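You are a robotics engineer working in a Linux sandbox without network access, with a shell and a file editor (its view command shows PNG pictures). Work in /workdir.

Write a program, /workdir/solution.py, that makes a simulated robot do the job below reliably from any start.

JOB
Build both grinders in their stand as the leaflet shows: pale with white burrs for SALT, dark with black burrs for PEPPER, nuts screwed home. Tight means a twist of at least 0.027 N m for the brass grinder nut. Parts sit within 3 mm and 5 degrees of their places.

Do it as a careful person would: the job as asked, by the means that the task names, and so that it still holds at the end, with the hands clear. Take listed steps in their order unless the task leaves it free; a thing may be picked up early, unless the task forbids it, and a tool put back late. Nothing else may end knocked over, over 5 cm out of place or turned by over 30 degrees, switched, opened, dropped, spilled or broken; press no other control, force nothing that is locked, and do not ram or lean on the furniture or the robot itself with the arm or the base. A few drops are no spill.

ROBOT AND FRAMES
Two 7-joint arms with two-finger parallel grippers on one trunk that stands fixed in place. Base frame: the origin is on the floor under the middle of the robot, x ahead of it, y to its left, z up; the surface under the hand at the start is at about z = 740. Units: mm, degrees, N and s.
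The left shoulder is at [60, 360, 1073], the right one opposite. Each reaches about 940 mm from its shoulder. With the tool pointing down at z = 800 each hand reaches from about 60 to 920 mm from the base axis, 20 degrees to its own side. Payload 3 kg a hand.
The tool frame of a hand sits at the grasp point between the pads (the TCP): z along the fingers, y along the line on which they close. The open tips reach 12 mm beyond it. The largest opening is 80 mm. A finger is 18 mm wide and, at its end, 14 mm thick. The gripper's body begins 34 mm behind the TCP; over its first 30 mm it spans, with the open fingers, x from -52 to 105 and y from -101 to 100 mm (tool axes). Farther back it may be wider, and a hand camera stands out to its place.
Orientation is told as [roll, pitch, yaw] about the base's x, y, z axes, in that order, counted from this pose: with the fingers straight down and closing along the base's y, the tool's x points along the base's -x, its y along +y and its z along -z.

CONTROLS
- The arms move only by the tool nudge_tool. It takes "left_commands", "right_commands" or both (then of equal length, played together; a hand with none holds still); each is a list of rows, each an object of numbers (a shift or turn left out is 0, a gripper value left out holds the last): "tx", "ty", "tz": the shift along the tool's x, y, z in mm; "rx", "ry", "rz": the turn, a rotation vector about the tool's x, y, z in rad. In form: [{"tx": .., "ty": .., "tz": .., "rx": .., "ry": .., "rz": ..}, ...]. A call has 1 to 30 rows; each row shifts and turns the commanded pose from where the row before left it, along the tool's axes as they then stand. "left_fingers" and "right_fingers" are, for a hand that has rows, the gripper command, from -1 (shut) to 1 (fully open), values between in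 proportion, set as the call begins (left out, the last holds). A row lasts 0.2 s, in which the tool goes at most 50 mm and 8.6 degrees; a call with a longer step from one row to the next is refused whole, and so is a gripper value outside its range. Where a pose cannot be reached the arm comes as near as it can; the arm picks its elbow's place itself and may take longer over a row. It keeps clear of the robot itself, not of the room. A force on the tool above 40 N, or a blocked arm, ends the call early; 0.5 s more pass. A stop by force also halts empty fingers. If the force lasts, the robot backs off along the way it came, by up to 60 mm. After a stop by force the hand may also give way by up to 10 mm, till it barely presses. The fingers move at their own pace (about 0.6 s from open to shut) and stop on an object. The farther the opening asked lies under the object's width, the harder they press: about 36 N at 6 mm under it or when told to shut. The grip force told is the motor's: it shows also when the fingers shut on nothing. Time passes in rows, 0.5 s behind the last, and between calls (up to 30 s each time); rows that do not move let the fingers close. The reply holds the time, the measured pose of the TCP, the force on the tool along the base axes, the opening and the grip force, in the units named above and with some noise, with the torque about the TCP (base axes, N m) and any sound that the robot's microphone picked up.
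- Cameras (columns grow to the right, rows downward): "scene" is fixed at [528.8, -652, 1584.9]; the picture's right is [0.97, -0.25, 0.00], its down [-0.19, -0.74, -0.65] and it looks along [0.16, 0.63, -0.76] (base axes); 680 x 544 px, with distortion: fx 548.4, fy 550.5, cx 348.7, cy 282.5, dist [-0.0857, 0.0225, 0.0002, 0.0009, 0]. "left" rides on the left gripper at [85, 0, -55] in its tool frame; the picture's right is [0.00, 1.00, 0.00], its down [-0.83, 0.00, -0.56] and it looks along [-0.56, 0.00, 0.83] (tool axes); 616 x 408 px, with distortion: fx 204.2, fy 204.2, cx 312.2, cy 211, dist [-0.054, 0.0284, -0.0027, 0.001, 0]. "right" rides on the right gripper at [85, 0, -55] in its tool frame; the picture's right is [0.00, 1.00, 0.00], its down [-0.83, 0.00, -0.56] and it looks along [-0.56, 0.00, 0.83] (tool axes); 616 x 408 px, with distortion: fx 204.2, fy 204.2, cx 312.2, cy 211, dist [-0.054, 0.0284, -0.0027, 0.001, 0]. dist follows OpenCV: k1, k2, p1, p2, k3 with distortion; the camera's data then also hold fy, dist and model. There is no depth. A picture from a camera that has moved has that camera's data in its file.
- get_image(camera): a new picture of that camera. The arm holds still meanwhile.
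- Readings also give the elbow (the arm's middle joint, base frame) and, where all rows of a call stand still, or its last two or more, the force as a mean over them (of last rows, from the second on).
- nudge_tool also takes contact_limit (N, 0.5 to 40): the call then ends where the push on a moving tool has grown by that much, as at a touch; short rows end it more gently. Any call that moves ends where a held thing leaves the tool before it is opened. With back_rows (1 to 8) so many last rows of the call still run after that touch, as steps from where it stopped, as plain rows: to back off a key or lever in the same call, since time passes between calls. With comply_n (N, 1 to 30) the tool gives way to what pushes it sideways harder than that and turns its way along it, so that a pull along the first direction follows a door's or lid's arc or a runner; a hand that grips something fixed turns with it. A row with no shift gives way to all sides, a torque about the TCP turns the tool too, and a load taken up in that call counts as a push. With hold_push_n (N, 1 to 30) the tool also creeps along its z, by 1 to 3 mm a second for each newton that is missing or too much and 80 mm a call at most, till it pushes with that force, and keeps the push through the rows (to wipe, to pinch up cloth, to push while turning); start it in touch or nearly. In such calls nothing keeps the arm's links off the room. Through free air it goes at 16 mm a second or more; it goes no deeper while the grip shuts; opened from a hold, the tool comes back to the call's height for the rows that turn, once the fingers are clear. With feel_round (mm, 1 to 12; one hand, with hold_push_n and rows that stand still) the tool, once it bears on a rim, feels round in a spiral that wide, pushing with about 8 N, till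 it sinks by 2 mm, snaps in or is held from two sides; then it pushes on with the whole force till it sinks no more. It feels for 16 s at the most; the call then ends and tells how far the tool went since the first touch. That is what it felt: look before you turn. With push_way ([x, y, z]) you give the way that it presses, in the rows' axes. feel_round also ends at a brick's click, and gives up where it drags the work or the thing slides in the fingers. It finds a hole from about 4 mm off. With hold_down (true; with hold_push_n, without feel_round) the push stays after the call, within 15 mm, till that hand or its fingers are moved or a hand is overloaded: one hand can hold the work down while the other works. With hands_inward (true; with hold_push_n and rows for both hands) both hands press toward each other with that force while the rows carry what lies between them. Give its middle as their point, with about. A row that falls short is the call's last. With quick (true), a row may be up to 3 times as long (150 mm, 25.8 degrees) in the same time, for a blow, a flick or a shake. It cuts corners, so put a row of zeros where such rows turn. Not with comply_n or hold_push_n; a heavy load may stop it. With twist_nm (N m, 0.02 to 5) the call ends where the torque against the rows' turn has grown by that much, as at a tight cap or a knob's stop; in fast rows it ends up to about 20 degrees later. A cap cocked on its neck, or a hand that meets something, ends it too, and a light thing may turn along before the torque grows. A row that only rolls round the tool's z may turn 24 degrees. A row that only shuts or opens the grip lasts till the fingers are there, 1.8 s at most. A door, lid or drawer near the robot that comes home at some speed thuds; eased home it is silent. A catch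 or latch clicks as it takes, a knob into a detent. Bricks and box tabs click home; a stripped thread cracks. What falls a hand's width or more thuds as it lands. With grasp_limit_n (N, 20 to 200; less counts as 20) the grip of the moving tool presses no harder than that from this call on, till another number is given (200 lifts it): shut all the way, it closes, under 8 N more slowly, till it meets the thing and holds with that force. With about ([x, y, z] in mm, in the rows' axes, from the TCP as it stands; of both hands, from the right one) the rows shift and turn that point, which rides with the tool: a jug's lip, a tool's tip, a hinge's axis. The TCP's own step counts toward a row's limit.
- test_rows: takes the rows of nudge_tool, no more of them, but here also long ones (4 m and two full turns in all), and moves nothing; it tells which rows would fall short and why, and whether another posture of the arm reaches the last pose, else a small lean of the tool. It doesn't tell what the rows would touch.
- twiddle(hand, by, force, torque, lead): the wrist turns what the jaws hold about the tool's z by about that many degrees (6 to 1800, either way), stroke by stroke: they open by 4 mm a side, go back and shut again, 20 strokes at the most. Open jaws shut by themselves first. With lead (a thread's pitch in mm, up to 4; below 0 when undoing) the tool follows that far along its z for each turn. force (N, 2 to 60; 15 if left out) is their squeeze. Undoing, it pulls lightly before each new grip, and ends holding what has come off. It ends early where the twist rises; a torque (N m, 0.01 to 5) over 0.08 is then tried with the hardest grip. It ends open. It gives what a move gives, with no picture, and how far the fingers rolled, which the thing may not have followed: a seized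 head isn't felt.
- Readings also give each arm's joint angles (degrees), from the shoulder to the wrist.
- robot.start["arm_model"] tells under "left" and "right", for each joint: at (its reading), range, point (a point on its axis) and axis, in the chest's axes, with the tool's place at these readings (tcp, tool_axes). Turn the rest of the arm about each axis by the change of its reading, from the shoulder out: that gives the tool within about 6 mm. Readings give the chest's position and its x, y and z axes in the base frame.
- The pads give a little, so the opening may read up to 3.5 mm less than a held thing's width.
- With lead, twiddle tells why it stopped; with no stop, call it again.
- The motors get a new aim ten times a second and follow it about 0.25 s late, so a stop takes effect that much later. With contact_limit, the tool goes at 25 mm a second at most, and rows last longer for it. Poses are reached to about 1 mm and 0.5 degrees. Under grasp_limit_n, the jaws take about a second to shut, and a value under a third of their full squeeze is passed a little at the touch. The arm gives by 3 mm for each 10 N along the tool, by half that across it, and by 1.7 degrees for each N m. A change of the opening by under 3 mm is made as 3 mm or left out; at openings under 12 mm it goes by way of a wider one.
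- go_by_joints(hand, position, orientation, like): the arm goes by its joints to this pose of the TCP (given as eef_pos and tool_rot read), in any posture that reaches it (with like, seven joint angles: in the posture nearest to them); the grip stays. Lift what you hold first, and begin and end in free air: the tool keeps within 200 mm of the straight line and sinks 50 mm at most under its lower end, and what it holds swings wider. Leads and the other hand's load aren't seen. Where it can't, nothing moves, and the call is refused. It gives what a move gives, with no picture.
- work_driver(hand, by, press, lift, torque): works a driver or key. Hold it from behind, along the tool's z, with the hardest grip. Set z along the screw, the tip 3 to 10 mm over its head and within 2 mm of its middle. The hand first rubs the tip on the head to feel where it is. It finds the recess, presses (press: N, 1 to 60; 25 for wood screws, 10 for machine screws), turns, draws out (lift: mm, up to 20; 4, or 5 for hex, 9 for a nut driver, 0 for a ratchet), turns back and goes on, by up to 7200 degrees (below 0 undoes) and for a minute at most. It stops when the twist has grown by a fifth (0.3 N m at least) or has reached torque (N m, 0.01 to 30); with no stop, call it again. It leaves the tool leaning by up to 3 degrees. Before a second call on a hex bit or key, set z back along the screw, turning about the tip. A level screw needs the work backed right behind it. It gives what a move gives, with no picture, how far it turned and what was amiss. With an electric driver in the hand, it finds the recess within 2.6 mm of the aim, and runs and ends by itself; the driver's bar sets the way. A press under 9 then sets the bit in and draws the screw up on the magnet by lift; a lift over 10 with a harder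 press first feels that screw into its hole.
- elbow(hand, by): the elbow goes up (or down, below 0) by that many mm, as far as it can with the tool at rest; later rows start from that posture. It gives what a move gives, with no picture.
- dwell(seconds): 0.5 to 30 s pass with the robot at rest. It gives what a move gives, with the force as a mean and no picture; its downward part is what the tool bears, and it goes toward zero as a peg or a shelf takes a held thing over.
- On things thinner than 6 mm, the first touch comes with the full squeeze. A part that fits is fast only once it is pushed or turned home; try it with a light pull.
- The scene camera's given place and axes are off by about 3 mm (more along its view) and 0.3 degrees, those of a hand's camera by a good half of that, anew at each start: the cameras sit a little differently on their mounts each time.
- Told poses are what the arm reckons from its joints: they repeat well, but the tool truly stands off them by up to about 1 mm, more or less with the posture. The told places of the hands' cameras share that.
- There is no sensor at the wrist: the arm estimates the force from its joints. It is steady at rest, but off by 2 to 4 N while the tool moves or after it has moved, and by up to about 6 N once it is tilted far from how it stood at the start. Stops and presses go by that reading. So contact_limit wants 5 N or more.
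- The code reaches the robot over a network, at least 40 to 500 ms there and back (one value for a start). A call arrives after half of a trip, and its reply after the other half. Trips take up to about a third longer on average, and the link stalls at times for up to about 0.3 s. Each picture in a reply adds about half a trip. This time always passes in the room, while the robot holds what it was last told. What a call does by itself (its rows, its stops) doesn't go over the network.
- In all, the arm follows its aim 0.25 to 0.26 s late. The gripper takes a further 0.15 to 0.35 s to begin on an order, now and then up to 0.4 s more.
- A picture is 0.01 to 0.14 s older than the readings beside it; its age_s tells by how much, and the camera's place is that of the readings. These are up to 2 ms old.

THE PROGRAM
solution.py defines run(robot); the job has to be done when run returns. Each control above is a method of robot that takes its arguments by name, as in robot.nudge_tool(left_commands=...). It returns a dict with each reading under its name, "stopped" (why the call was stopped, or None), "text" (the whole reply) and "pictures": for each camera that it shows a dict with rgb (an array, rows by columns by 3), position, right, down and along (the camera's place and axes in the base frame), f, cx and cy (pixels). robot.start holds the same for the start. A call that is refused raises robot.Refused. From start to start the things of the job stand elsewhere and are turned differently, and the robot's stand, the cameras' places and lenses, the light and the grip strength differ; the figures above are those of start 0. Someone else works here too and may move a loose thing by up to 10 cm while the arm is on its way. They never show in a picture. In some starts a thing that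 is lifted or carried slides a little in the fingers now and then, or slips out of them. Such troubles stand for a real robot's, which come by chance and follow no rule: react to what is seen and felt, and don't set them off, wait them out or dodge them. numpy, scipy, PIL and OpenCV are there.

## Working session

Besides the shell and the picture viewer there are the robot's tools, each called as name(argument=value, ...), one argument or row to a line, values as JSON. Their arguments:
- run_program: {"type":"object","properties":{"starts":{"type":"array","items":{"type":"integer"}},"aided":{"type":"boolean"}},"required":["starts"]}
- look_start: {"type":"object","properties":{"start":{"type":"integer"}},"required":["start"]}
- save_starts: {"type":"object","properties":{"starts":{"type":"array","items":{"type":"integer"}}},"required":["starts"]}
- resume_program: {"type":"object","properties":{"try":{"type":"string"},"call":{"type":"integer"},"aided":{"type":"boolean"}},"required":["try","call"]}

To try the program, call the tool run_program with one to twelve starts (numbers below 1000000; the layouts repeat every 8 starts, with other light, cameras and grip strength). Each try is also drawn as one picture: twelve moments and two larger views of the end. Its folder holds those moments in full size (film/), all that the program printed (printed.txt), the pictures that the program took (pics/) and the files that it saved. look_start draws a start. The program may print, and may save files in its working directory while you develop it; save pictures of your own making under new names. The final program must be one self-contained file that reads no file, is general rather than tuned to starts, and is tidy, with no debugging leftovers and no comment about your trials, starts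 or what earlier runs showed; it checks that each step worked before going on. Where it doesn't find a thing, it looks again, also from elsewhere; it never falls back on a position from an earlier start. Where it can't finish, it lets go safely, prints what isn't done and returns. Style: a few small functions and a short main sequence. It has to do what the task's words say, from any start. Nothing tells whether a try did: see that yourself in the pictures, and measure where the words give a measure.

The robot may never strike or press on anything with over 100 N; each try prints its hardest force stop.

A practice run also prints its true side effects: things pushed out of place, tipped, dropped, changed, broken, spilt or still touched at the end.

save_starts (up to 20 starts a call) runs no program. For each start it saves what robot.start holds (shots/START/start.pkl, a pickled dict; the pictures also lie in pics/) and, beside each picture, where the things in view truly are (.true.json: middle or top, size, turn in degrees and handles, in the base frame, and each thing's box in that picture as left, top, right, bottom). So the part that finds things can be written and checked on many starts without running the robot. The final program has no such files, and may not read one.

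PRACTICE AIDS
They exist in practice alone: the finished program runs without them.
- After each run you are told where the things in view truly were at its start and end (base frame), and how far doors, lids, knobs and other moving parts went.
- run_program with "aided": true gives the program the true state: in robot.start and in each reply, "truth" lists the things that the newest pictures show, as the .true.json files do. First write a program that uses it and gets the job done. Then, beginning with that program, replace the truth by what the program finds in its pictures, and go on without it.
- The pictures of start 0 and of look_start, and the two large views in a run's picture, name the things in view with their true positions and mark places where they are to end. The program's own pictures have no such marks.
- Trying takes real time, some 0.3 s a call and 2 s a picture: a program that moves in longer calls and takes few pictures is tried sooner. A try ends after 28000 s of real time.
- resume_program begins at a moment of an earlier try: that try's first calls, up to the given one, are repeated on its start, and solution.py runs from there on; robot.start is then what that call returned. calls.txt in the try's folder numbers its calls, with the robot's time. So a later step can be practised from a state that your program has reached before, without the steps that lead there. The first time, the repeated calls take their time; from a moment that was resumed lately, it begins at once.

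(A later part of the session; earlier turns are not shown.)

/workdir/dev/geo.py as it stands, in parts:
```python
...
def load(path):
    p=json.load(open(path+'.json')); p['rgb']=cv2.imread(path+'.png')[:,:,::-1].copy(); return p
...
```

run_program(
  starts=[8,9,10,11,12,13,14,15],
  aided=true,
)

```text
start 8: the program ran to its end; ended at 501 s after 365 calls; force stops 0; side effects: none; picture: runs/025_start8/film.png
truly, at the start (base frame, mm): grinder stand middle [774.0, -31.0, 751.0], turned -74.0 degrees; grinder foot middle [640.0, 118.0, 751.0], turned -84.0 degrees; white burr shaft middle [861.0, -310.0, 818.0], turned -86.0 degrees; white burr ring middle [654.0, 252.0, 749.0], turned -58.0 degrees; grinder spring middle [829.0, 127.0, 751.0], turned -107.0 degrees; pale grinder body middle [895.0, 302.0, 785.0], turned -94.0 degrees; pale grinder crown middle [784.0, 278.0, 759.0], turned -73.0 degrees; grinder foot middle [646.0, -42.0, 751.0], turned -58.0 degrees; black burr shaft middle [856.0, -240.0, 818.0], turned -86.0 degrees; black burr ring middle [632.0, -233.0, 749.0], turned -67.0 degrees; grinder spring middle [809.0, -176.0, 751.0], turned -97.0 degrees; dark grinder body middle [813.0, 193.0, 785.0], turned -80.0 degrees; dark grinder crown middle [707.0, -288.0, 759.0], turned -72.0 degrees; brass grinder nut middle [886.0, 370.0, 748.0], turned -130.0 degrees; brass grinder nut middle [752.0, -381.0, 748.0], turned -68.0 degrees
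truly, at the end (base frame, mm): grinder stand middle [774.0, -31.0, 751.0], turned -74.0 degrees; grinder foot middle [761.0, 17.0, 765.0], turned -87.0 degrees; white burr shaft middle [761.0, 17.0, 830.0], turned -61.0 degrees; white burr ring middle [761.0, 16.0, 779.0], turned -72.0 degrees; grinder spring middle [761.0, 17.0, 796.0], turned 172.0 degrees; pale grinder body middle [909.0, 315.0, 785.0], turned -94.0 degrees; pale grinder crown middle [783.0, 279.0, 759.0], turned -73.0 degrees; grinder foot middle [787.0, -78.0, 765.0], turned -55.0 degrees; black burr shaft middle [787.0, -78.0, 830.0], turned -59.0 degrees; black burr ring middle [787.0, -78.0, 779.0], turned -46.0 degrees; grinder spring middle [786.0, -79.0, 796.0], turned -5.0 degrees; dark grinder body middle [821.0, 247.0, 766.0], turned 141.0 degrees; dark grinder crown middle [707.0, -288.0, 759.0], turned -72.0 degrees; brass grinder nut middle [886.0, 370.0, 748.0], turned -130.0 degrees; brass grinder nut middle [752.0, -381.0, 748.0], turned -68.0 degrees; drying rack arm middle [761.0, 528.0, 760.0], turned -90.0 degrees
truly, parts that move: pizza box lid flap turns from 90 (shut) to 0 (open) degrees: 0 at the start, 0 to 0 on the way, 0 at the end
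PEPPER body: the body is not held well
Stopped: the body for PEPPER is not in sight
SALT: body not fitted, crown not fitted, nut not fitted, nut not tight
PEPPER: body not fitted, crown not fitted, nut not fitted, nut not tight

start 9: the program ran to its end; ended at 899 s after 500 calls; force stops 0; side effects: none; picture: runs/025_start9/film.png
truly, at the start (base frame, mm): grinder stand middle [758.0, -1.0, 751.0], turned -119.0 degrees; grinder foot middle [665.0, 177.0, 751.0], turned -83.0 degrees; white burr shaft middle [856.0, -281.0, 818.0], turned -94.0 degrees; white burr ring middle [681.0, 270.0, 749.0], turned -91.0 degrees; grinder spring middle [813.0, 178.0, 751.0], turned -104.0 degrees; pale grinder body middle [902.0, 324.0, 785.0], turned -79.0 degrees; pale grinder crown middle [746.0, 245.0, 759.0], turned -105.0 degrees; grinder foot middle [626.0, -187.0, 751.0], turned -103.0 degrees; black burr shaft middle [861.0, -211.0, 818.0], turned -94.0 degrees; black burr ring middle [693.0, -197.0, 749.0], turned -88.0 degrees; grinder spring middle [775.0, -186.0, 751.0], turned -58.0 degrees; dark grinder body middle [880.0, 205.0, 785.0], turned -113.0 degrees; dark grinder crown middle [725.0, -281.0, 759.0], turned -54.0 degrees; brass grinder nut middle [634.0, 282.0, 748.0], turned -66.0 degrees; brass grinder nut middle [675.0, -379.0, 748.0], turned -61.0 degrees; shaft block middle [859.0, -246.0, 749.0], turned -94.0 degrees
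truly, at the end (base frame, mm): grinder stand middle [758.0, -1.0, 751.0], turned -119.0 degrees; grinder foot middle [782.0, 43.0, 765.0], turned -80.0 degrees; pale grinder body middle [782.0, 43.0, 815.0], turned -121.0 degrees; pale grinder crown middle [782.0, 43.0, 872.0], turned -88.0 degrees; grinder foot middle [742.0, -31.0, 771.0], turned -119.0 degrees; black burr shaft middle [743.0, -139.0, 775.0], turned 18.0 degrees; black burr ring middle [737.0, -85.0, 785.0], turned 40.0 degrees; dark grinder body middle [740.0, -126.0, 783.0], turned 175.0 degrees; dark grinder crown middle [748.0, -188.0, 766.0], turned 16.0 degrees; brass grinder nut middle [782.0, 42.0, 901.0], turned -91.0 degrees; brass grinder nut middle [739.0, -41.0, 782.0], turned -111.0 degrees; drying rack arm middle [761.0, 528.0, 760.0], turned -90.0 degrees; drying rack arm middle [761.0, 573.0, 760.0], turned -90.0 degrees; drying rack arm middle [761.0, 618.0, 760.0], turned -90.0 degrees; pizza box lid flap middle [780.0, -592.0, 741.0], turned to 0.0 degrees (shut 90.0, open 0.0); drying rack arm middle [761.0, 663.0, 760.0], turned -90.0 degrees
truly, parts that move: pizza box lid flap turns from 90 (shut) to 0 (open) degrees: 0 at the start, 0 to 0 on the way, 0 at the end
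Stopped: the crown is not held
SALT: built
PEPPER: nut not tight

start 10: the program ran to its end; ended at 535 s after 397 calls; force stops 0; side effects: none; picture: runs/025_start10/film.png
truly, at the start (base frame, mm): grinder stand middle [770.0, -1.0, 751.0], turned -118.0 degrees; grinder foot middle [627.0, 104.0, 751.0], turned -116.0 degrees; white burr shaft middle [852.0, -321.0, 818.0], turned -96.0 degrees; white burr ring middle [672.0, 284.0, 749.0], turned -64.0 degrees; grinder spring middle [806.0, 140.0, 751.0], turned -116.0 degrees; pale grinder body middle [916.0, 318.0, 785.0], turned -74.0 degrees; pale grinder crown middle [747.0, 248.0, 759.0], turned -95.0 degrees; grinder foot middle [641.0, -180.0, 751.0], turned -54.0 degrees; black burr shaft middle [860.0, -251.0, 818.0], turned -96.0 degrees; black burr ring middle [715.0, -317.0, 749.0], turned -88.0 degrees; grinder spring middle [774.0, -176.0, 751.0], turned -123.0 degrees; dark grinder body middle [882.0, 238.0, 785.0], turned -97.0 degrees; dark grinder crown middle [751.0, -239.0, 759.0], turned -77.0 degrees; brass grinder nut middle [684.0, 372.0, 748.0], turned -53.0 degrees; brass grinder nut middle [627.0, -342.0, 748.0], turned -121.0 degrees
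truly, at the end (base frame, mm): grinder stand middle [770.0, -1.0, 751.0], turned -118.0 degrees; grinder foot middle [792.0, 43.0, 765.0], turned -113.0 degrees; white burr shaft middle [792.0, 43.0, 830.0], turned -61.0 degrees; white burr ring middle [792.0, 43.0, 779.0], turned -100.0 degrees; grinder spring middle [791.0, 43.0, 796.0], turned 166.0 degrees; pale grinder body middle [916.0, 318.0, 785.0], turned -74.0 degrees; pale grinder crown middle [747.0, 248.0, 759.0], turned -95.0 degrees; grinder foot middle [747.0, -45.0, 765.0], turned -47.0 degrees; black burr shaft middle [746.0, -45.0, 830.0], turned -64.0 degrees; black burr ring middle [746.0, -45.0, 779.0], turned -77.0 degrees; grinder spring middle [746.0, -45.0, 796.0], turned -114.0 degrees; dark grinder body middle [823.0, 287.0, 766.0], turned -133.0 degrees; dark grinder crown middle [751.0, -239.0, 759.0], turned -77.0 degrees; brass grinder nut middle [684.0, 372.0, 748.0], turned -53.0 degrees; brass grinder nut middle [627.0, -342.0, 748.0], turned -121.0 degrees; drying rack arm middle [761.0, 528.0, 760.0], turned -90.0 degrees
truly, parts that move: pizza box lid flap turns from 90 (shut) to 0 (open) degrees: 0 at the start, 0 to 0 on the way, 0 at the end
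PEPPER body: the body is not held well
Stopped: the body for PEPPER is not in sight
SALT: body not fitted, crown not fitted, nut not fitted, nut not tight
PEPPER: body not fitted, crown not fitted, nut not fitted, nut not tight

start 11: the program ran to its end; ended at 1153 s after 687 calls; force stops 0; side effects: none; picture: runs/025_start11/film.png
truly, at the start (base frame, mm): grinder stand middle [751.0, -5.0, 751.0], turned -72.0 degrees; grinder foot middle [624.0, 141.0, 751.0], turned -111.0 degrees; white burr shaft middle [899.0, -242.0, 818.0], turned -93.0 degrees; white burr ring middle [716.0, 293.0, 749.0], turned -110.0 degrees; grinder spring middle [682.0, 161.0, 751.0], turned -93.0 degrees; pale grinder body middle [941.0, 271.0, 785.0], turned -58.0 degrees; pale grinder crown middle [844.0, 216.0, 759.0], turned -83.0 degrees; grinder foot middle [628.0, -90.0, 751.0], turned -111.0 degrees; black burr shaft middle [903.0, -172.0, 818.0], turned -93.0 degrees; black burr ring middle [696.0, -254.0, 749.0], turned -89.0 degrees; grinder spring middle [719.0, -210.0, 751.0], turned -71.0 degrees; dark grinder body middle [892.0, 138.0, 785.0], turned -107.0 degrees; dark grinder crown middle [801.0, -259.0, 759.0], turned -85.0 degrees; brass grinder nut middle [686.0, 369.0, 748.0], turned -111.0 degrees; brass grinder nut middle [738.0, -390.0, 748.0], turned -79.0 degrees; drying rack arm middle [761.0, 528.0, 760.0], turned -90.0 degrees
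truly, at the end (base frame, mm): grinder stand middle [751.0, -5.0, 751.0], turned -72.0 degrees; grinder foot middle [736.0, 43.0, 765.0], turned -114.0 degrees; pale grinder body middle [736.0, 43.0, 815.0], turned -78.0 degrees; pale grinder crown middle [736.0, 43.0, 872.0], turned -94.0 degrees; grinder foot middle [767.0, -52.0, 765.0], turned -96.0 degrees; black burr shaft middle [767.0, -51.0, 830.0], turned -55.0 degrees; dark grinder body middle [768.0, -51.0, 815.0], turned -62.0 degrees; dark grinder crown middle [768.0, -51.0, 872.0], turned -50.0 degrees; brass grinder nut middle [736.0, 43.0, 901.0], turned -134.0 degrees; brass grinder nut middle [768.0, -51.0, 901.0], turned -53.0 degrees; drying rack arm middle [761.0, 528.0, 760.0], turned -90.0 degrees; drying rack arm middle [761.0, 573.0, 760.0], turned -90.0 degrees; drying rack arm middle [761.0, 618.0, 760.0], turned -90.0 degrees; pizza box lid flap middle [780.0, -592.0, 741.0], turned to 0.0 degrees (shut 90.0, open 0.0); drying rack arm middle [761.0, 663.0, 760.0], turned -90.0 degrees; dowel rest middle [765.0, 640.0, 750.0], turned -90.0 degrees
truly, parts that move: pizza box lid flap turns from 90 (shut) to 0 (open) degrees: 0 at the start, 0 to 0 on the way, 0 at the end; pizza box left lid wing turns from 90 (shut) to 0 (open) degrees: 0 at the start, 0 to 0 on the way, 0 at the end; pizza box lid turns from 90 (shut) to 0 (open) degrees: 0 at the start, 0 to 0 on the way, 0 at the end
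PEPPER foot: a part has been moved
PEPPER ring: the ring is not held well
SALT: built
PEPPER: built

start 12: the program ran to its end; ended at 1548 s after 702 calls; force stops 0; side effects: none; picture: runs/025_start12/film.png
truly, at the start (base frame, mm): grinder stand middle [796.0, -44.0, 751.0], turned -113.0 degrees; grinder foot middle [697.0, 143.0, 751.0], turned -89.0 degrees; white burr shaft middle [864.0, -289.0, 818.0], turned -91.0 degrees; white burr ring middle [633.0, 185.0, 749.0], turned -94.0 degrees; grinder spring middle [670.0, 88.0, 751.0], turned -66.0 degrees; pale grinder body middle [945.0, 263.0, 785.0], turned -91.0 degrees; pale grinder crown middle [748.0, 289.0, 759.0], turned -101.0 degrees; grinder foot middle [654.0, -128.0, 751.0], turned -99.0 degrees; black burr shaft middle [865.0, -219.0, 818.0], turned -91.0 degrees; black burr ring middle [643.0, -224.0, 749.0], turned -97.0 degrees; grinder spring middle [684.0, -192.0, 751.0], turned -88.0 degrees; dark grinder body middle [855.0, 249.0, 785.0], turned -78.0 degrees; dark grinder crown middle [742.0, -258.0, 759.0], turned -68.0 degrees; brass grinder nut middle [792.0, 399.0, 748.0], turned -122.0 degrees; brass grinder nut middle [640.0, -280.0, 748.0], turned -94.0 degrees; shaft block middle [865.0, -254.0, 749.0], turned -91.0 degrees
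truly, at the end (base frame, mm): grinder stand middle [796.0, -44.0, 751.0], turned -113.0 degrees; grinder foot middle [815.0, 3.0, 765.0], turned -123.0 degrees; pale grinder body middle [815.0, 2.0, 815.0], turned -117.0 degrees; pale grinder crown middle [815.0, 2.0, 872.0], turned -130.0 degrees; grinder foot middle [776.0, -90.0, 765.0], turned -83.0 degrees; dark grinder body middle [780.0, -81.0, 818.0], turned -87.0 degrees; dark grinder crown middle [783.0, -75.0, 875.0], turned -65.0 degrees; brass grinder nut middle [815.0, 2.0, 901.0], turned -160.0 degrees; drying rack arm middle [761.0, 528.0, 760.0], turned -90.0 degrees; drying rack arm middle [761.0, 573.0, 760.0], turned -90.0 degrees; drying rack arm middle [761.0, 618.0, 760.0], turned -90.0 degrees; pizza box lid flap middle [780.0, -592.0, 741.0], turned to 0.0 degrees (shut 90.0, open 0.0); drying rack arm middle [761.0, 663.0, 760.0], turned -90.0 degrees; dowel rest middle [765.0, 640.0, 750.0], turned -90.0 degrees; pizza box left lid wing middle [672.0, -701.0, 741.0], turned to 0.0 degrees (shut 90.0, open 0.0); shaft block middle [865.0, -253.0, 749.0], turned -91.0 degrees
truly, parts that move: pizza box lid flap turns from 90 (shut) to 0 (open) degrees: 0 at the start, 0 to 0 on the way, 0 at the end; pizza box left lid wing turns from 90 (shut) to 0 (open) degrees: 0 at the start, 0 to 0 on the way, 0 at the end
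PEPPER foot: a part has been moved
PEPPER nut: the stand is not where it was
Stopped: the stand is not in sight
SALT: built
PEPPER: nut not tight

start 13: the program ran to its end; ended at 1144 s after 549 calls; force stops 0; side effects: none; picture: runs/025_start13/film.png
truly, at the start (base frame, mm): grinder stand middle [751.0, -7.0, 751.0], turned -69.0 degrees; grinder foot middle [638.0, 165.0, 751.0], turned -82.0 degrees; white burr shaft middle [882.0, -197.0, 818.0], turned -94.0 degrees; white burr ring middle [620.0, 236.0, 749.0], turned -115.0 degrees; grinder spring middle [793.0, 160.0, 751.0], turned -57.0 degrees; pale grinder body middle [861.0, 341.0, 785.0], turned -113.0 degrees; pale grinder crown middle [763.0, 289.0, 759.0], turned -73.0 degrees; grinder foot middle [624.0, -183.0, 751.0], turned -105.0 degrees; black burr shaft middle [887.0, -127.0, 818.0], turned -94.0 degrees; black burr ring middle [800.0, -182.0, 749.0], turned -104.0 degrees; grinder spring middle [718.0, -186.0, 751.0], turned -82.0 degrees; dark grinder body middle [859.0, 238.0, 785.0], turned -100.0 degrees; dark grinder crown middle [762.0, -290.0, 759.0], turned -97.0 degrees; brass grinder nut middle [725.0, 222.0, 748.0], turned -81.0 degrees; brass grinder nut middle [799.0, -387.0, 748.0], turned -89.0 degrees; shaft block middle [885.0, -162.0, 749.0], turned -94.0 degrees
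truly, at the end (base frame, mm): grinder stand middle [751.0, -7.0, 751.0], turned -69.0 degrees; grinder foot middle [734.0, 41.0, 765.0], turned -79.0 degrees; pale grinder body middle [733.0, 40.0, 815.0], turned -136.0 degrees; pale grinder crown middle [733.0, 40.0, 872.0], turned -101.0 degrees; grinder foot middle [769.0, -54.0, 765.0], turned -88.0 degrees; black burr shaft middle [769.0, -54.0, 830.0], turned -64.0 degrees; dark grinder body middle [769.0, -53.0, 815.0], turned -80.0 degrees; dark grinder crown middle [769.0, -53.0, 872.0], turned -61.0 degrees; brass grinder nut middle [733.0, 40.0, 901.0], turned -103.0 degrees; brass grinder nut middle [769.0, -54.0, 901.0], turned -61.0 degrees; drying rack arm middle [761.0, 528.0, 760.0], turned -90.0 degrees; drying rack arm middle [761.0, 573.0, 760.0], turned -90.0 degrees; drying rack arm middle [761.0, 618.0, 760.0], turned -90.0 degrees; pizza box lid flap middle [780.0, -592.0, 741.0], turned to 0.0 degrees (shut 90.0, open 0.0); drying rack arm middle [761.0, 663.0, 760.0], turned -90.0 degrees; dowel rest middle [765.0, 640.0, 750.0], turned -90.0 degrees
truly, parts that move: pizza box lid flap turns from 90 (shut) to 0 (open) degrees: 0 at the start, 0 to 0 on the way, 0 at the end
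SALT: built
PEPPER: built

start 14: the program ran to its end; ended at 1725 s after 672 calls; force stops 0; side effects: none; picture: runs/025_start14/film.png
truly, at the start (base frame, mm): grinder stand middle [800.0, -47.0, 751.0], turned -96.0 degrees; grinder foot middle [682.0, 97.0, 751.0], turned -61.0 degrees; white burr shaft middle [898.0, -236.0, 818.0], turned -91.0 degrees; white burr ring middle [621.0, 222.0, 749.0], turned -87.0 degrees; grinder spring middle [776.0, 208.0, 751.0], turned -70.0 degrees; pale grinder body middle [887.0, 310.0, 785.0], turned -85.0 degrees; pale grinder crown middle [694.0, 192.0, 759.0], turned -97.0 degrees; grinder foot middle [651.0, -44.0, 751.0], turned -122.0 degrees; black burr shaft middle [899.0, -166.0, 818.0], turned -91.0 degrees; black burr ring middle [600.0, -201.0, 749.0], turned -93.0 degrees; grinder spring middle [730.0, -221.0, 751.0], turned -98.0 degrees; dark grinder body middle [837.0, 167.0, 785.0], turned -104.0 degrees; dark grinder crown middle [684.0, -278.0, 759.0], turned -105.0 degrees; brass grinder nut middle [643.0, 359.0, 748.0], turned -91.0 degrees; brass grinder nut middle [787.0, -398.0, 748.0], turned -126.0 degrees
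truly, at the end (base frame, mm): grinder stand middle [800.0, -47.0, 751.0], turned -96.0 degrees; grinder foot middle [807.0, 3.0, 765.0], turned -109.0 degrees; pale grinder body middle [807.0, 4.0, 815.0], turned -103.0 degrees; pale grinder crown middle [807.0, 3.0, 872.0], turned -90.0 degrees; grinder foot middle [796.0, -97.0, 765.0], turned -130.0 degrees; black burr shaft middle [796.0, -97.0, 830.0], turned -96.0 degrees; dark grinder body middle [797.0, -97.0, 815.0], turned -82.0 degrees; dark grinder crown middle [797.0, -97.0, 872.0], turned -91.0 degrees; brass grinder nut middle [807.0, 3.0, 901.0], turned -125.0 degrees; drying rack arm middle [761.0, 528.0, 760.0], turned -90.0 degrees; drying rack arm middle [761.0, 573.0, 760.0], turned -90.0 degrees; drying rack arm middle [761.0, 618.0, 760.0], turned -90.0 degrees; pizza box lid flap middle [780.0, -592.0, 741.0], turned to 0.0 degrees (shut 90.0, open 0.0); drying rack arm middle [761.0, 663.0, 760.0], turned -90.0 degrees; dowel rest middle [765.0, 640.0, 750.0], turned -90.0 degrees; pizza box left lid wing middle [672.0, -701.0, 741.0], turned to 0.0 degrees (shut 90.0, open 0.0)
truly, parts that move: pizza box lid flap turns from 90 (shut) to 0 (open) degrees: 0 at the start, 0 to 0 on the way, 0 at the end; pizza box left lid wing turns from 90 (shut) to 0 (open) degrees: 0 at the start, 0 to 0 on the way, 0 at the end
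SALT crown: the left hand does not get to [693. 193. 784.]
SALT: built
PEPPER: built

start 15: the program ran to its end; ended at 823 s after 605 calls; force stops 0; side effects: none; picture: runs/025_start15/film.png
truly, at the start (base frame, mm): grinder stand middle [790.0, -44.0, 751.0], turned -77.0 degrees; grinder foot middle [630.0, 120.0, 751.0], turned -88.0 degrees; white burr shaft middle [889.0, -323.0, 818.0], turned -72.0 degrees; white burr ring middle [690.0, 238.0, 749.0], turned -98.0 degrees; grinder spring middle [818.0, 222.0, 751.0], turned -63.0 degrees; pale grinder body middle [854.0, 316.0, 785.0], turned -95.0 degrees; pale grinder crown middle [772.0, 286.0, 759.0], turned -116.0 degrees; grinder foot middle [641.0, -142.0, 751.0], turned -78.0 degrees; black burr shaft middle [867.0, -257.0, 818.0], turned -72.0 degrees; black burr ring middle [684.0, -215.0, 749.0], turned -123.0 degrees; grinder spring middle [800.0, -206.0, 751.0], turned -69.0 degrees; dark grinder body middle [890.0, 216.0, 785.0], turned -102.0 degrees; dark grinder crown middle [778.0, -263.0, 759.0], turned -84.0 degrees; brass grinder nut middle [660.0, 312.0, 748.0], turned -126.0 degrees; brass grinder nut middle [625.0, -257.0, 748.0], turned -96.0 degrees; shaft block middle [878.0, -290.0, 749.0], turned -72.0 degrees
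truly, at the end (base frame, mm): grinder stand middle [790.0, -45.0, 751.0], turned -77.0 degrees; grinder foot middle [780.0, 5.0, 765.0], turned -91.0 degrees; white burr shaft middle [889.0, -324.0, 818.0], turned -70.0 degrees; white burr ring middle [690.0, 238.0, 749.0], turned -98.0 degrees; grinder spring middle [818.0, 222.0, 751.0], turned -63.0 degrees; pale grinder body middle [854.0, 316.0, 785.0], turned -95.0 degrees; pale grinder crown middle [772.0, 286.0, 759.0], turned -116.0 degrees; grinder foot middle [801.0, -94.0, 765.0], turned -45.0 degrees; black burr shaft middle [867.0, -257.0, 818.0], turned -72.0 degrees; black burr ring middle [684.0, -215.0, 749.0], turned -123.0 degrees; grinder spring middle [800.0, -206.0, 751.0], turned -69.0 degrees; dark grinder body middle [890.0, 216.0, 785.0], turned -102.0 degrees; dark grinder crown middle [778.0, -263.0, 759.0], turned -84.0 degrees; brass grinder nut middle [660.0, 312.0, 748.0], turned -126.0 degrees; brass grinder nut middle [625.0, -257.0, 748.0], turned -96.0 degrees; drying rack arm middle [761.0, 528.0, 760.0], turned -90.0 degrees
truly, parts that move: pizza box lid flap turns from 90 (shut) to 0 (open) degrees: 0 at the start, 0 to 0 on the way, 0 at the end
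PEPPER foot: the foot does not go in
PEPPER foot: the foot does not go in
PEPPER foot: the foot is not held well
SALT shaft: the shaft is not held well
SALT shaft: the shaft is not held well
SALT shaft: the shaft is not held well
SALT shaft: the shaft is not held well
SALT shaft: the shaft is not held well
Stopped: the shaft for SALT could not be fitted
SALT: shaft not fitted, ring not fitted, spring not fitted, body not fitted, crown not fitted, nut not fitted, nut not tight
PEPPER: shaft not fitted, ring not fitted, spring not fitted, body not fitted, crown not fitted, nut not fitted, nut not tight
```

```bash
cd /workdir; for n in 8 10; do echo "=== $n"; grep -A22 "PLAN body 1" runs/025_start$n/dev.txt | cut -c1-170 | head -12; done; echo === 9; tail -22 runs/025_start9/dev.txt | cut -c1-200; echo === 12;  grep -A25 "PLAN crown 1" runs/025_start12/dev.txt | cut -c1-170; tail -12 runs/025_start12/dev.txt | cut -c1-170
```

```text
=== 8
362 PLAN body 1 left merit 17 [812.5 193.4 824.8 -12.5  45. ] [787.6 -78.2 854.8  28.9  45. ]
366    hover q 0.52 w 65.9 err [-0.9  0.8  0. ] tilt 0
368    low q 0.47 w 65.9 err [-0.3 -0.   0. ] tilt 0
378    gripped q 0.44 w 49.0 slid [-0.  -0.2 -0.2] q 0.44 err [-0.1 -0.1  0.2] tilt 0
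382      !! stop nudge_tool stopped in row 8 (left hand): the held thing left the tool; the commanded pose is now the measured one
382      !! sound heard: thud
385    target q 0.24 w 0.0 slid [ -2.1  -1.9 -14.2] q 0.32 !! SLID err [ -98.5 -359.5  181.1] tilt 92 !! OFF
385 !! TROUBLE the body is not held well
415 SURVEY stand [773.3 -30.4 740. ] -74.8 0.45 max err 1.1 clutter 707 !! MISSING ('body', 1)
450 SURVEY stand [773.2 -30.3 740. ] -74.6 0.45 max err 1.2 clutter 698 !! MISSING ('body', 1)
488 SURVEY stand [773.3 -30.3 740. ] -74.7 0.45 max err 1.2 clutter 688 !! MISSING ('body', 1)
=== 10
405 PLAN body 1 left merit 18 [882.1 237.8 824.8  11.5  45. ] [745.7 -44.2 854.8 -20.5  45. ]
408    hover q 0.54 w 65.6 err [-0.6 -0.1  0. ] tilt 0
410    low q 0.48 w 65.6 err [-0.4  0.2  0. ] tilt 0
416    gripped q 0.40 w 48.8 slid [-0.3  0.2 -0.9] q 0.40 err [-0.   0.2  0.2] tilt 0
420      !! stop nudge_tool stopped in row 8 (left hand): the held thing left the tool; the commanded pose is now the measured one
420      !! sound heard: thud
423    target q 0.26 w 0.0 slid [  0.3   1.5 -13.9] q 0.36 !! SLID err [-147.9 -306.9  188.8] tilt 92 !! OFF
423 !! TROUBLE the body is not held well
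451 SURVEY stand [769.5  -0.1 740. ] -117.5 0.46 max err 1.1 clutter 618 !! MISSING ('body', 1)
486 SURVEY stand [769.5  -0.5 740. ] -117.5 0.46 max err 1.2 clutter 613 !! MISSING ('body', 1)
522 SURVEY stand [769.5  -0.5 740. ] -117.4 0.46 max err 1.2 clutter 609 !! MISSING ('body', 1)
=== 9
544      centre [-0.1 -0.3]
555      twiddle 0 150.0 None [781.7  42.9 910.6] nut ([782.0, 43.0, 905.0], 127.0, 0, [897.0, 914.0]) crown ([782.0, 43.0, 873.0], -88.0, 0)
693      twiddle 8 150.0 None [781.7  41.9 911. ] nut ([782.0, 43.0, 903.0], 11.0, 0, [894.0, 911.0]) crown ([782.0, 43.0, 873.0], -88.0, 0)
794      twiddle 14 70.0 the twist at the wrist rose to the torqu [782.3  42.8 909.9] nut ([782.0, 42.0, 901.0], -90.0, 0, [892.0, 909.0]) crown ([782.0, 43.0, 873.0], -88.0, 0)
808      twiddle 15 2.0 the twist at the wrist rose to the torqu [781.9  43.3 910.5] nut ([782.0, 42.0, 901.0], -91.0, 0, [892.0, 909.0]) crown ([782.0, 43.0, 873.0], -88.0, 0)
829 PLAN nut 1 right merit 18 [ 674.9 -377.2  757.4   -1.6   15. ] [735.  -45.6 914.9  25.   15. ]
831    hover q 0.60 w 35.9 err [-1.6  1.7  0. ] tilt 0
834    low q 0.51 w 35.9 err [-0.7  0.8  0. ] tilt 0
838    gripped q 0.53 w 19.2 slid [ 0.9 -0.2  1.1] q 0.53 err [-0.7 -0.1  0.1] tilt 0
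845    target q 0.58 w 19.2 slid [ 0.3 -0.1  0.2] q 0.57 err [-0.8 -0.4  0.5] tilt 0
845      stand [-1.  1.] -1.1 0.38
845      stack [-1.1 -1.5] 0.32
848    entry q 0.64 w 19.2 slid [-0.   0.1 -0. ] q 0.64 err [-1.  -0.2  0.6] tilt 0
848      axis-foot [ -9.8 -14.1]
854      push -3.5 [733.  -43.6 911.1  24.9  14.8] [0.1 0.4 0.4]
855      !! sound heard: thud
857      stand [0.3 0.9] 0.3 0.32
857      stack [1.8 2.1] 0.28
857    check q 0.12 w 34.4 err [ -2.6  -4.5 126.5] tilt 167 !! OFF
858      stand [ 0.  -0.4] 0.3 0.33
858      stack [1.9 2.5] 0.28
881      holds [726.3 -47.2 872.8 205.2 -83.7] 0.0 15.3
=== 12
574 PLAN crown 1 right merit 18 [ 743.  -257.6  762.9    8.5   15. ] [776.4 -89.5 875.9  20.7  15. ]
577    hover q 0.48 w 68.1 err [0.3 0.  0. ] tilt 0
579    low q 0.52 w 68.1 err [-0.  -0.5  0. ] tilt 0
586    gripped q 0.49 w 50.3 slid [0.3 0.1 0.2] q 0.49 err [ 0.1 -1.  -0.1] tilt 0
592    target q 0.57 w 50.3 slid [0.5 0.1 0.5] q 0.58 err [ 0.2 -1.  -0.2] tilt 0
592      stand [ 0.  -0.7] -0.2 0.47
592      stack [-0.1 -0.2] 0.48
595    entry q 0.58 w 50.3 slid [0.6 0.3 0.6] q 0.59 err [-0.4 -0.3  0.3] tilt 0
595      axis-foot [ 0.2 -0.3]
600      push -1.9 [775.8 -90.4 910.8  20.9  15.3] [-0.8  0.4  4.5]
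602      key 25 [775.  -90.4 899.6  -4.4  14.8]
609      push 0.4 [776.1 -90.8 876.1  20.4  14.9] [-0.5  1.   1.2]
612      stand [-0.1  0.4] -0.0 0.44
612      stack [-0.9 -1.1] 0.47
612    check q 0.57 w 66.2 err [-1.3 -1.1  0. ] tilt 0
618 PLAN nut 0 left merit 18 [791.2 400.7 757.4   3.2  15. ] [814.8   2.6 914.9 -25.3  15. ]
620    hover q 0.66 w 35.9 err [-1.  1.  0.] tilt 0
623    low q 0.53 w 35.9 err [-1.3  0.4  0. ] tilt 0
630    gripped q 0.50 w 18.9 slid [ 0.2 -0.2  0.2] q 0.50 err [-1.2 -0.3  0.1] tilt 0
638    target q 0.63 w 18.9 slid [ 0.4 -0.3  0.6] q 0.63 err [-0.1  0.2 -0.4] tilt 0
638      stand [0.3 0.6] -0.0 0.47
638      stack [-0.6 -0.1] 0.68
640    entry q 0.64 w 18.9 slid [ 0.6 -0.1  0.7] q 0.63 err [-0.5  0.3  0.2] tilt 0
640      axis-foot [-0.5  1.1]
644      push -0.3 [814.5   2.6 914.8 -25.2  14.7] [-0.2  0.6  3.4]
648      stand [ 0.  -0.3] 0.5 0.46
1416    target q 0.58 w 18.9 slid [-0.1 -0.  -0.4] q 0.58 err [-0.5 -0.4 -0.4] tilt 0
1416      stand [-0.2 -0.4] -0.6 0.32
1416      stack [-0.9  1.3] 0.13
1419    entry q 0.58 w 18.9 slid [0.5 0.  0.6] q 0.58 err [-0.3 -0.3 -0.2] tilt 0
1419      axis-foot [-0.3  0.6]
1423      push -1.6 [775.9 -89.8 912.4  20.5  14.8] [-1.2  0.7  4.1]
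1424      !! sound heard: thud
1427      stand [0.5 0.4] 0.7 0.29
1427 !! TROUBLE the stand is not where it was
1463 SURVEY stand [796.1 -42.6 740. ] -112.7 0.34 max err 0 clutter 605
1499 SURVEY stand [796.2 -42.6 740. ] -112.6 0.34 max err 0 clutter 599
1536 SURVEY stand [796.2 -42.6 740. ] -112.6 0.34 max err 0 clutter 597
```

```bash
cd /workdir; grep -v "  stand\|push" runs/025_start15/dev.txt | head -44 | cut -c1-150; grep push runs/025_start15/dev.txt | head -4; python - <<'E'
import pickle,numpy as np
for n in (9,12):
    L=pickle.load(open(f'runs/025_start{n}/log.pkl','rb'))
    for e in L:
        if e['tag'] in('nutaxis','nut','done') or (e['tag']=='turn' and e['t']<700):
            t=[(x['centre'],x['tilt']) for x in e['truth'] if x['name'] in('dark grinder crown','dark grinder body')]
            print(n,e['tag'],e['t'],t)
E
```

```text
38 SURVEY stand [789.4 -44.1 740. ] -76.9 0.52 max err 2.0 clutter 585
46 PLAN foot 0 left merit 18 [628.3 121.1 762.9 -22.8  10. ] [778.1   4.6 776.9 -26.3  10. ]
48    hover q 0.55 w 70.0 err [-2.1  1.2  0. ] tilt 0
51    low q 0.54 w 70.0 err [-1.   0.8  0. ] tilt 0
57    gripped q 0.48 w 53.0 slid [0.1 0.  0.1] q 0.48 err [-0.2 -0.2 -0.1] tilt 0
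63    target q 0.49 w 53.0 slid [-0.  -0.  -0.1] q 0.49 err [-0.4  0.  -0.2] tilt 0
67    entry q 0.48 w 53.0 slid [-0.1  0.1 -0.3] q 0.48 err [-0.8  0.4 -0.1] tilt 1
76      stack [-0.1  0.3] 0.55
76    check q 0.54 w 68.0 err [-2.   0.7  0. ] tilt 0
82 PLAN foot 1 right merit 18 [ 641.1 -141.1  762.9    0.6   10. ] [800.1 -92.2 776.9  29.9  10. ]
84    hover q 0.47 w 70.0 err [-0.4  0.8  0. ] tilt 0
87    low q 0.53 w 70.0 err [-0.1  0.1  0. ] tilt 0
96    gripped q 0.51 w 52.2 slid [0.5 0.3 0.7] q 0.51 err [ 0.1 -0.6 -0.1] tilt 0
102    target q 0.46 w 52.2 slid [-1.1 -1.  -3.6] q 0.45 err [-0.7 -0.4 -0.2] tilt 0
106    entry q 0.47 w 52.2 slid [-0.  -0.3 -1.7] q 0.48 err [-1.3 -0.2  0.4] tilt 0
196 !! TROUBLE the foot does not go in
246 SURVEY stand [789.9 -43.9 740. ] -77.3 0.49 max err 1.4 clutter 588
246 PLAN foot 1 right merit 18 [ 642.2 -141.9  762.9    0.5   10. ] [800.9 -92.7 776.9  29.8  10. ]
254    hover q 0.48 w 69.8 err [-0.8 -0.3  0. ] tilt 0
256    low q 0.56 w 69.8 err [-0.4 -0.9  0. ] tilt 0
265    gripped q 0.52 w 52.0 slid [0.2 0.2 0.3] q 0.51 err [ 0.3  0.1 -0. ] tilt 0
272    target q 0.49 w 52.0 slid [ 0.7 -0.5  0.6] q 0.46 err [-0.6 -0.6 -0.3] tilt 0
276    entry q 0.51 w 52.0 slid [-0.3 -0.2 -0.5] q 0.51 err [-0.5 -0.7  0.6] tilt 1
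375 !! TROUBLE the foot does not go in
425 SURVEY stand [789.8 -44.2 740. ] -77.3 0.49 max err 1.3 clutter 587
425 PLAN foot 1 right merit 18 [ 641.7 -142.7  762.9    0.5   10. ] [800.8 -93.  776.9  29.8  10. ]
433    hover q 0.51 w 69.5 err [-1.3 -0.1  0. ] tilt 0
435    low q 0.56 w 69.5 err [-0.5 -0.2  0. ] tilt 0
441    gripped q 0.53 w 52.0 slid [1.  0.4 0.6] q 0.52 err [-0.8 -0.2 -0.2] tilt 0
446      !! stop nudge_tool stopped in row 7 (right hand): the held thing left the tool; the commanded pose is now the measured one
446      !! sound heard: thud
447    target q 0.22 w 0.0 slid [  2.1  -0.4 -12.9] q 0.24 err [ 92.2  12.2 180.9] tilt 0 !! OFF
447 !! TROUBLE the foot is not held well
484 SURVEY stand [789.9 -44.2 740. ] -77.3 0.49 max err 1.2 clutter 584
484 PLAN foot 1 right merit 18 [ 641.4 -143.6  762.9    0.4   10. ] [800.9 -92.9 776.9  29.8  10. ]
491    hover q 0.50 w 70.0 err [-0.4 -0.   0. ] tilt 0
494    low q 0.57 w 70.0 err [ 0.1 -0.8  0. ] tilt 0
500    gripped q 0.49 w 51.8 slid [0.6 0.1 0.8] q 0.49 err [-0.3 -0.1 -0.2] tilt 0
507    target q 0.50 w 51.8 slid [ 0. -0.  0.] q 0.50 err [-0.4 -0.3  0.4] tilt 0
511    entry q 0.51 w 51.8 slid [0.8 0.1 0.8] q 0.51 err [ 0.  -0.8  0.6] tilt 0
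543      stack [-0.7 -0.6] 0.48
543    check q 0.47 w 67.8 err [-0.1  0.6  0. ] tilt 0
543 PLAN shaft 0 right merit 17 [ 889.3 -323.4  865.7  -37.5   25. ] [780.    4.6 877.7  26.9  25. ]
547    hover q 0.46 w 21.8 err [ 0.4 -0.8  0. ] tilt 0
71      push 0.0 [779.3   5.  776.6 -26.3  10.1] [ 0.8  0.4 -0.9]
112      push 5.0 [805.  -93.1 782.2  29.8  10.2] [ 1.5 -0.5  0.7]
116      push 5.4 [806.2 -92.8 782.6  29.8  10. ] [ 0.5 -0.9  0. ]
124      push 5.6 [806.3 -92.1 782.8  29.8  10.1] [ 0.3 -0.7  0.9]
9 nutaxis 517.6 [([736.0, -45.0, 815.0], 0), ([736.0, -45.0, 872.0], 0)]
9 nut 544.3 [([736.0, -45.0, 815.0], 0), ([736.0, -45.0, 872.0], 0)]
9 turn 554.7 [([736.0, -45.0, 815.0], 0), ([736.0, -45.0, 872.0], 0)]
9 turn 693.3 [([736.0, -45.0, 815.0], 0), ([736.0, -45.0, 872.0], 0)]
9 done 823.9 [([740.0, -126.0, 783.0], 101), ([748.0, -188.0, 766.0], 99)]
9 nutaxis 858.4 [([740.0, -126.0, 783.0], 101), ([748.0, -188.0, 766.0], 99)]
12 nutaxis 650.8 [([776.0, -91.0, 815.0], 0), ([777.0, -90.0, 872.0], 0)]
12 nut 676.6 [([780.0, -82.0, 818.0], 8), ([784.0, -76.0, 875.0], 8)]
12 turn 693.3 [([781.0, -82.0, 818.0], 8), ([784.0, -76.0, 875.0], 8)]
12 done 1390.5 [([780.0, -81.0, 818.0], 8), ([783.0, -75.0, 875.0], 8)]
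```

View /workdir/runs/025_start12/film.png

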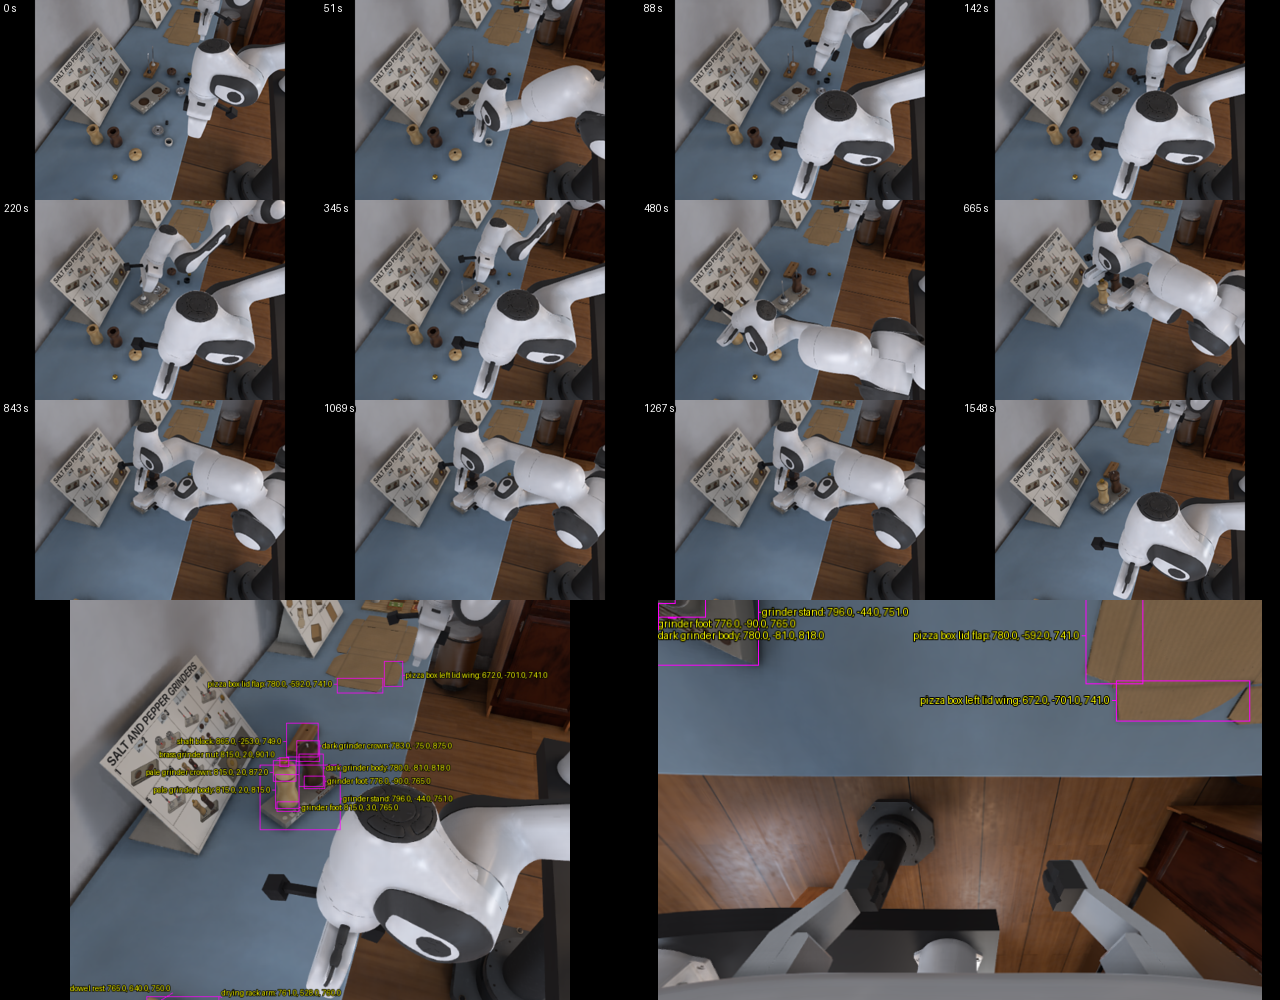

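```bash
cd /workdir; sed -n '14,26p' runs/025_start15/dev.txt | cut -c1-150; grep -A8 "PLAN shaft 0" runs/025_start15/dev.txt | head -12 | cut -c1-150;  echo; grep -B7 "TROUBLE" runs/025_start11/dev.txt | cut -c1-150; grep -B5 "TROUBLE" runs/025_start12/dev.txt | head -6| cut -c1-150; grep -B5 "TROUBLE" runs/025_start14/dev.txt | cut -c1-190; grep -A40 "PLAN nut 0" runs/025_start14/dev.txt | grep -E "twiddle|holds|centre" | cut -c1-190;  tail -4 runs/025_start14/dev.txt | cut -c1-200
```

```text
82 PLAN foot 1 right merit 18 [ 641.1 -141.1  762.9    0.6   10. ] [800.1 -92.2 776.9  29.9  10. ]
84    hover q 0.47 w 70.0 err [-0.4  0.8  0. ] tilt 0
87    low q 0.53 w 70.0 err [-0.1  0.1  0. ] tilt 0
96    gripped q 0.51 w 52.2 slid [0.5 0.3 0.7] q 0.51 err [ 0.1 -0.6 -0.1] tilt 0
102    target q 0.46 w 52.2 slid [-1.1 -1.  -3.6] q 0.45 err [-0.7 -0.4 -0.2] tilt 0
102      stand [ 1.1 -1. ] -0.1 0.56
106    entry q 0.47 w 52.2 slid [-0.  -0.3 -1.7] q 0.48 err [-1.3 -0.2  0.4] tilt 0
106      stand [1.9 0. ] 1.3 0.49
112      push 5.0 [805.  -93.1 782.2  29.8  10.2] [ 1.5 -0.5  0.7]
116      push 5.4 [806.2 -92.8 782.6  29.8  10. ] [ 0.5 -0.9  0. ]
124      push 5.6 [806.3 -92.1 782.8  29.8  10.1] [ 0.3 -0.7  0.9]
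131      push 4.7 [804.4 -92.4 781.9  29.7  10.4] [ 0.6 -0.8  0.1]
139      push 4.7 [804.7 -92.9 781.9  29.7  10.1] [ 1.1 -0.9  0.1]
543 PLAN shaft 0 right merit 17 [ 889.3 -323.4  865.7  -37.5   25. ] [780.    4.6 877.7  26.9  25. ]
547    hover q 0.46 w 21.8 err [ 0.4 -0.8  0. ] tilt 0
548    low q 0.47 w 21.8 err [ 0.8 -0.5  0. ] tilt 0
558    gripped q 0.47 w 8.2 slid [ 0.   0.3 -0.2] q 0.46 err [ 0.2  0.4 -0.2] tilt 0
558 !! TROUBLE the shaft is not held well
596 SURVEY stand [790.  -44.6 740. ] -77.7 0.47 max err 1.4 clutter 586
596 PLAN shaft 0 right merit 17 [ 888.9 -324.   865.7  -37.5   25. ] [779.3   4.3 877.7  26.9  25. ]
603    hover q 0.46 w 22.0 err [ 0.6 -0.2  0. ] tilt 0
605    low q 0.47 w 22.0 err [ 0.3 -0.1  0. ] tilt 0
615    gripped q 0.49 w 8.2 slid [ 0.4 -0.1  0.4] q 0.48 err [-0.2 -0.   0.2] tilt 0
615 !! TROUBLE the shaft is not held well
653 SURVEY stand [789.9 -44.4 740. ] -77.7 0.47 max err 1.3 clutter 586

69      push -0.4 [735.3  43.3 777.2 -25.   10.4] [-0.4 -0.2  5.6]
74      stand [-0.2  0.5] 0.3 0.55
74      stack [-0.2  0.1] 0.52
74    check q 0.52 w 68.3 err [-0.6  0.2  0. ] tilt 0
79 PLAN foot 1 right merit 18 [627.5 -88.8 762.9  25.5  10. ] [766.2 -52.  776.9  33.6  10. ]
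82    hover q 0.50 w 70.0 err [-1.2  1.6  0. ] tilt 0
84    low q 0.11 w 70.0 err [-21.9  82.1   0. ] tilt 0 !! OFF
84 !! TROUBLE a part has been moved
--
288 PLAN ring 1 right merit 18 [ 696.3 -253.1  757.9   19.5   20. ] [766.4 -51.6 879.9  33.6  20. ]
290    hover q 0.47 w 50.0 err [-0.4  1.5  0. ] tilt 0
292    low q 0.39 w 50.0 err [-0.8  0.5  0. ] tilt 0
299    gripped q 0.33 w 32.6 slid [2.4 0.6 6.2] q 0.32 err [-0.7  1.1 -0.1] tilt 0
303      !! stop nudge_tool stopped in row 8 (right hand): the held thing left the tool; the commanded pose is now the measured one
303      !! sound heard: thud
305    target q 0.27 w 0.0 slid [ -2.   -0.5 -10. ] q 0.38 !! SLID err [ 37.6 160.4 187.6] tilt 0 !! OFF
305 !! TROUBLE the ring is not held well
79      stack [-0.1  0.3] 0.51
79    check q 0.52 w 68.1 err [-1.   1.7  0. ] tilt 0
85 PLAN foot 1 right merit 17 [ 654.2 -127.5  762.9   -8.6   10. ] [776.3 -87.8 776.9  20.8  10. ]
88    hover q 0.49 w 69.9 err [-0.5  0.8  0. ] tilt 0
91    low q 0.11 w 69.9 err [62.  1.  0.] tilt 0 !! OFF
91 !! TROUBLE a part has been moved
490 PLAN crown 0 left merit 18 [693.8 192.7 762.9 -14.8  15. ] [805.3   3.6 875.9 -25.6  15. ]
495    hover q 0.67 w 67.6 err [-0.   0.8  0. ] tilt 0
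498    low q 0.58 w 67.6 err [-0.5  0.7  0. ] tilt 0
506    gripped q 0.53 w 50.9 slid [ 1.2 -0.6  1.3] q 0.57 err [-0.4  0.7  0.1] tilt 0
510      !! stop nudge_tool stopped in row 6 (left hand): the held thing left the tool; the commanded pose is now the measured one
512 !! TROUBLE the left hand does not get to [693. 193. 784.]
733      holds [ 798.     7.9  873.  -205.9  -83.9] 51.3 17.9
733      centre [-1.1  1.4]
749      twiddle 0 50.0 None [804.6   6.1 911.1] nut ([806.0, 4.0, 906.0], -167.0, 0, [897.0, 914.0]) crown ([806.0, 4.0, 873.0], -89.0, 0)
870      twiddle 8 50.0 None [803.7   5.8 910.8] nut ([806.0, 4.0, 905.0], 153.0, 0, [896.0, 913.0]) crown ([806.0, 4.0, 873.0], -89.0, 0)
991      twiddle 16 50.0 None [804.    6.7 910.9] nut ([806.0, 4.0, 904.0], 113.0, 1, [895.0, 913.0]) crown ([806.0, 4.0, 873.0], -89.0, 0)
1110      twiddle 24 50.0 None [804.9   5.6 912. ] nut ([806.0, 4.0, 903.0], 78.0, 1, [894.0, 912.0]) crown ([806.0, 4.0, 873.0], -89.0, 0)
1232      twiddle 32 50.0 None [804.8   4.3 910.8] nut ([806.0, 4.0, 902.0], 44.0, 0, [894.0, 911.0]) crown ([806.0, 4.0, 873.0], -89.0, 0)
1352      twiddle 40 50.0 None [803.9   5.6 910.6] nut ([806.0, 4.0, 901.0], 6.0, 0, [893.0, 910.0]) crown ([806.0, 4.0, 873.0], -90.0, 0)
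1404      twiddle 43 40.0 the twist at the wrist rose to the torqu [804.6   5.1 911.2] nut ([807.0, 4.0, 901.0], -125.0, 0, [892.0, 910.0]) crown ([807.0, 4.0, 873.0], -90.0, 0)
1418      twiddle 44 2.0 the twist at the wrist rose to the torqu [804.9   4.7 911.2] nut ([806.0, 4.0, 901.0], -126.0, 0, [892.0, 910.0]) crown ([807.0, 4.0, 873.0], -90.0, 0)
1519      twiddle 0 150.0 None [795.3 -96.7 910.1] nut ([797.0, -97.0, 906.0], 106.0, 0, [897.0, 914.0]) crown ([797.0, -97.0, 873.0], -92.0, 0)
1612      twiddle 8 150.0 None [797.3 -95.8 911.1] nut ([797.0, -97.0, 903.0], -11.0, 0, [894.0, 912.0]) crown ([797.0, -97.0, 873.0], -91.0, 0)
1688      twiddle 14 71.0 the twist at the wrist rose to the torqu [796.9 -97.1 911.4] nut ([796.0, -97.0, 901.0], -109.0, 0, [892.0, 909.0]) crown ([797.0, -97.0, 873.0], -91.0, 0)
1703      twiddle 15 2.0 the twist at the wrist rose to the torqu [796.  -97.8 911. ] nut ([796.0, -97.0, 901.0], -110.0, 0, [892.0, 909.0]) crown ([797.0, -97.0, 873.0], -91.0, 0)
```

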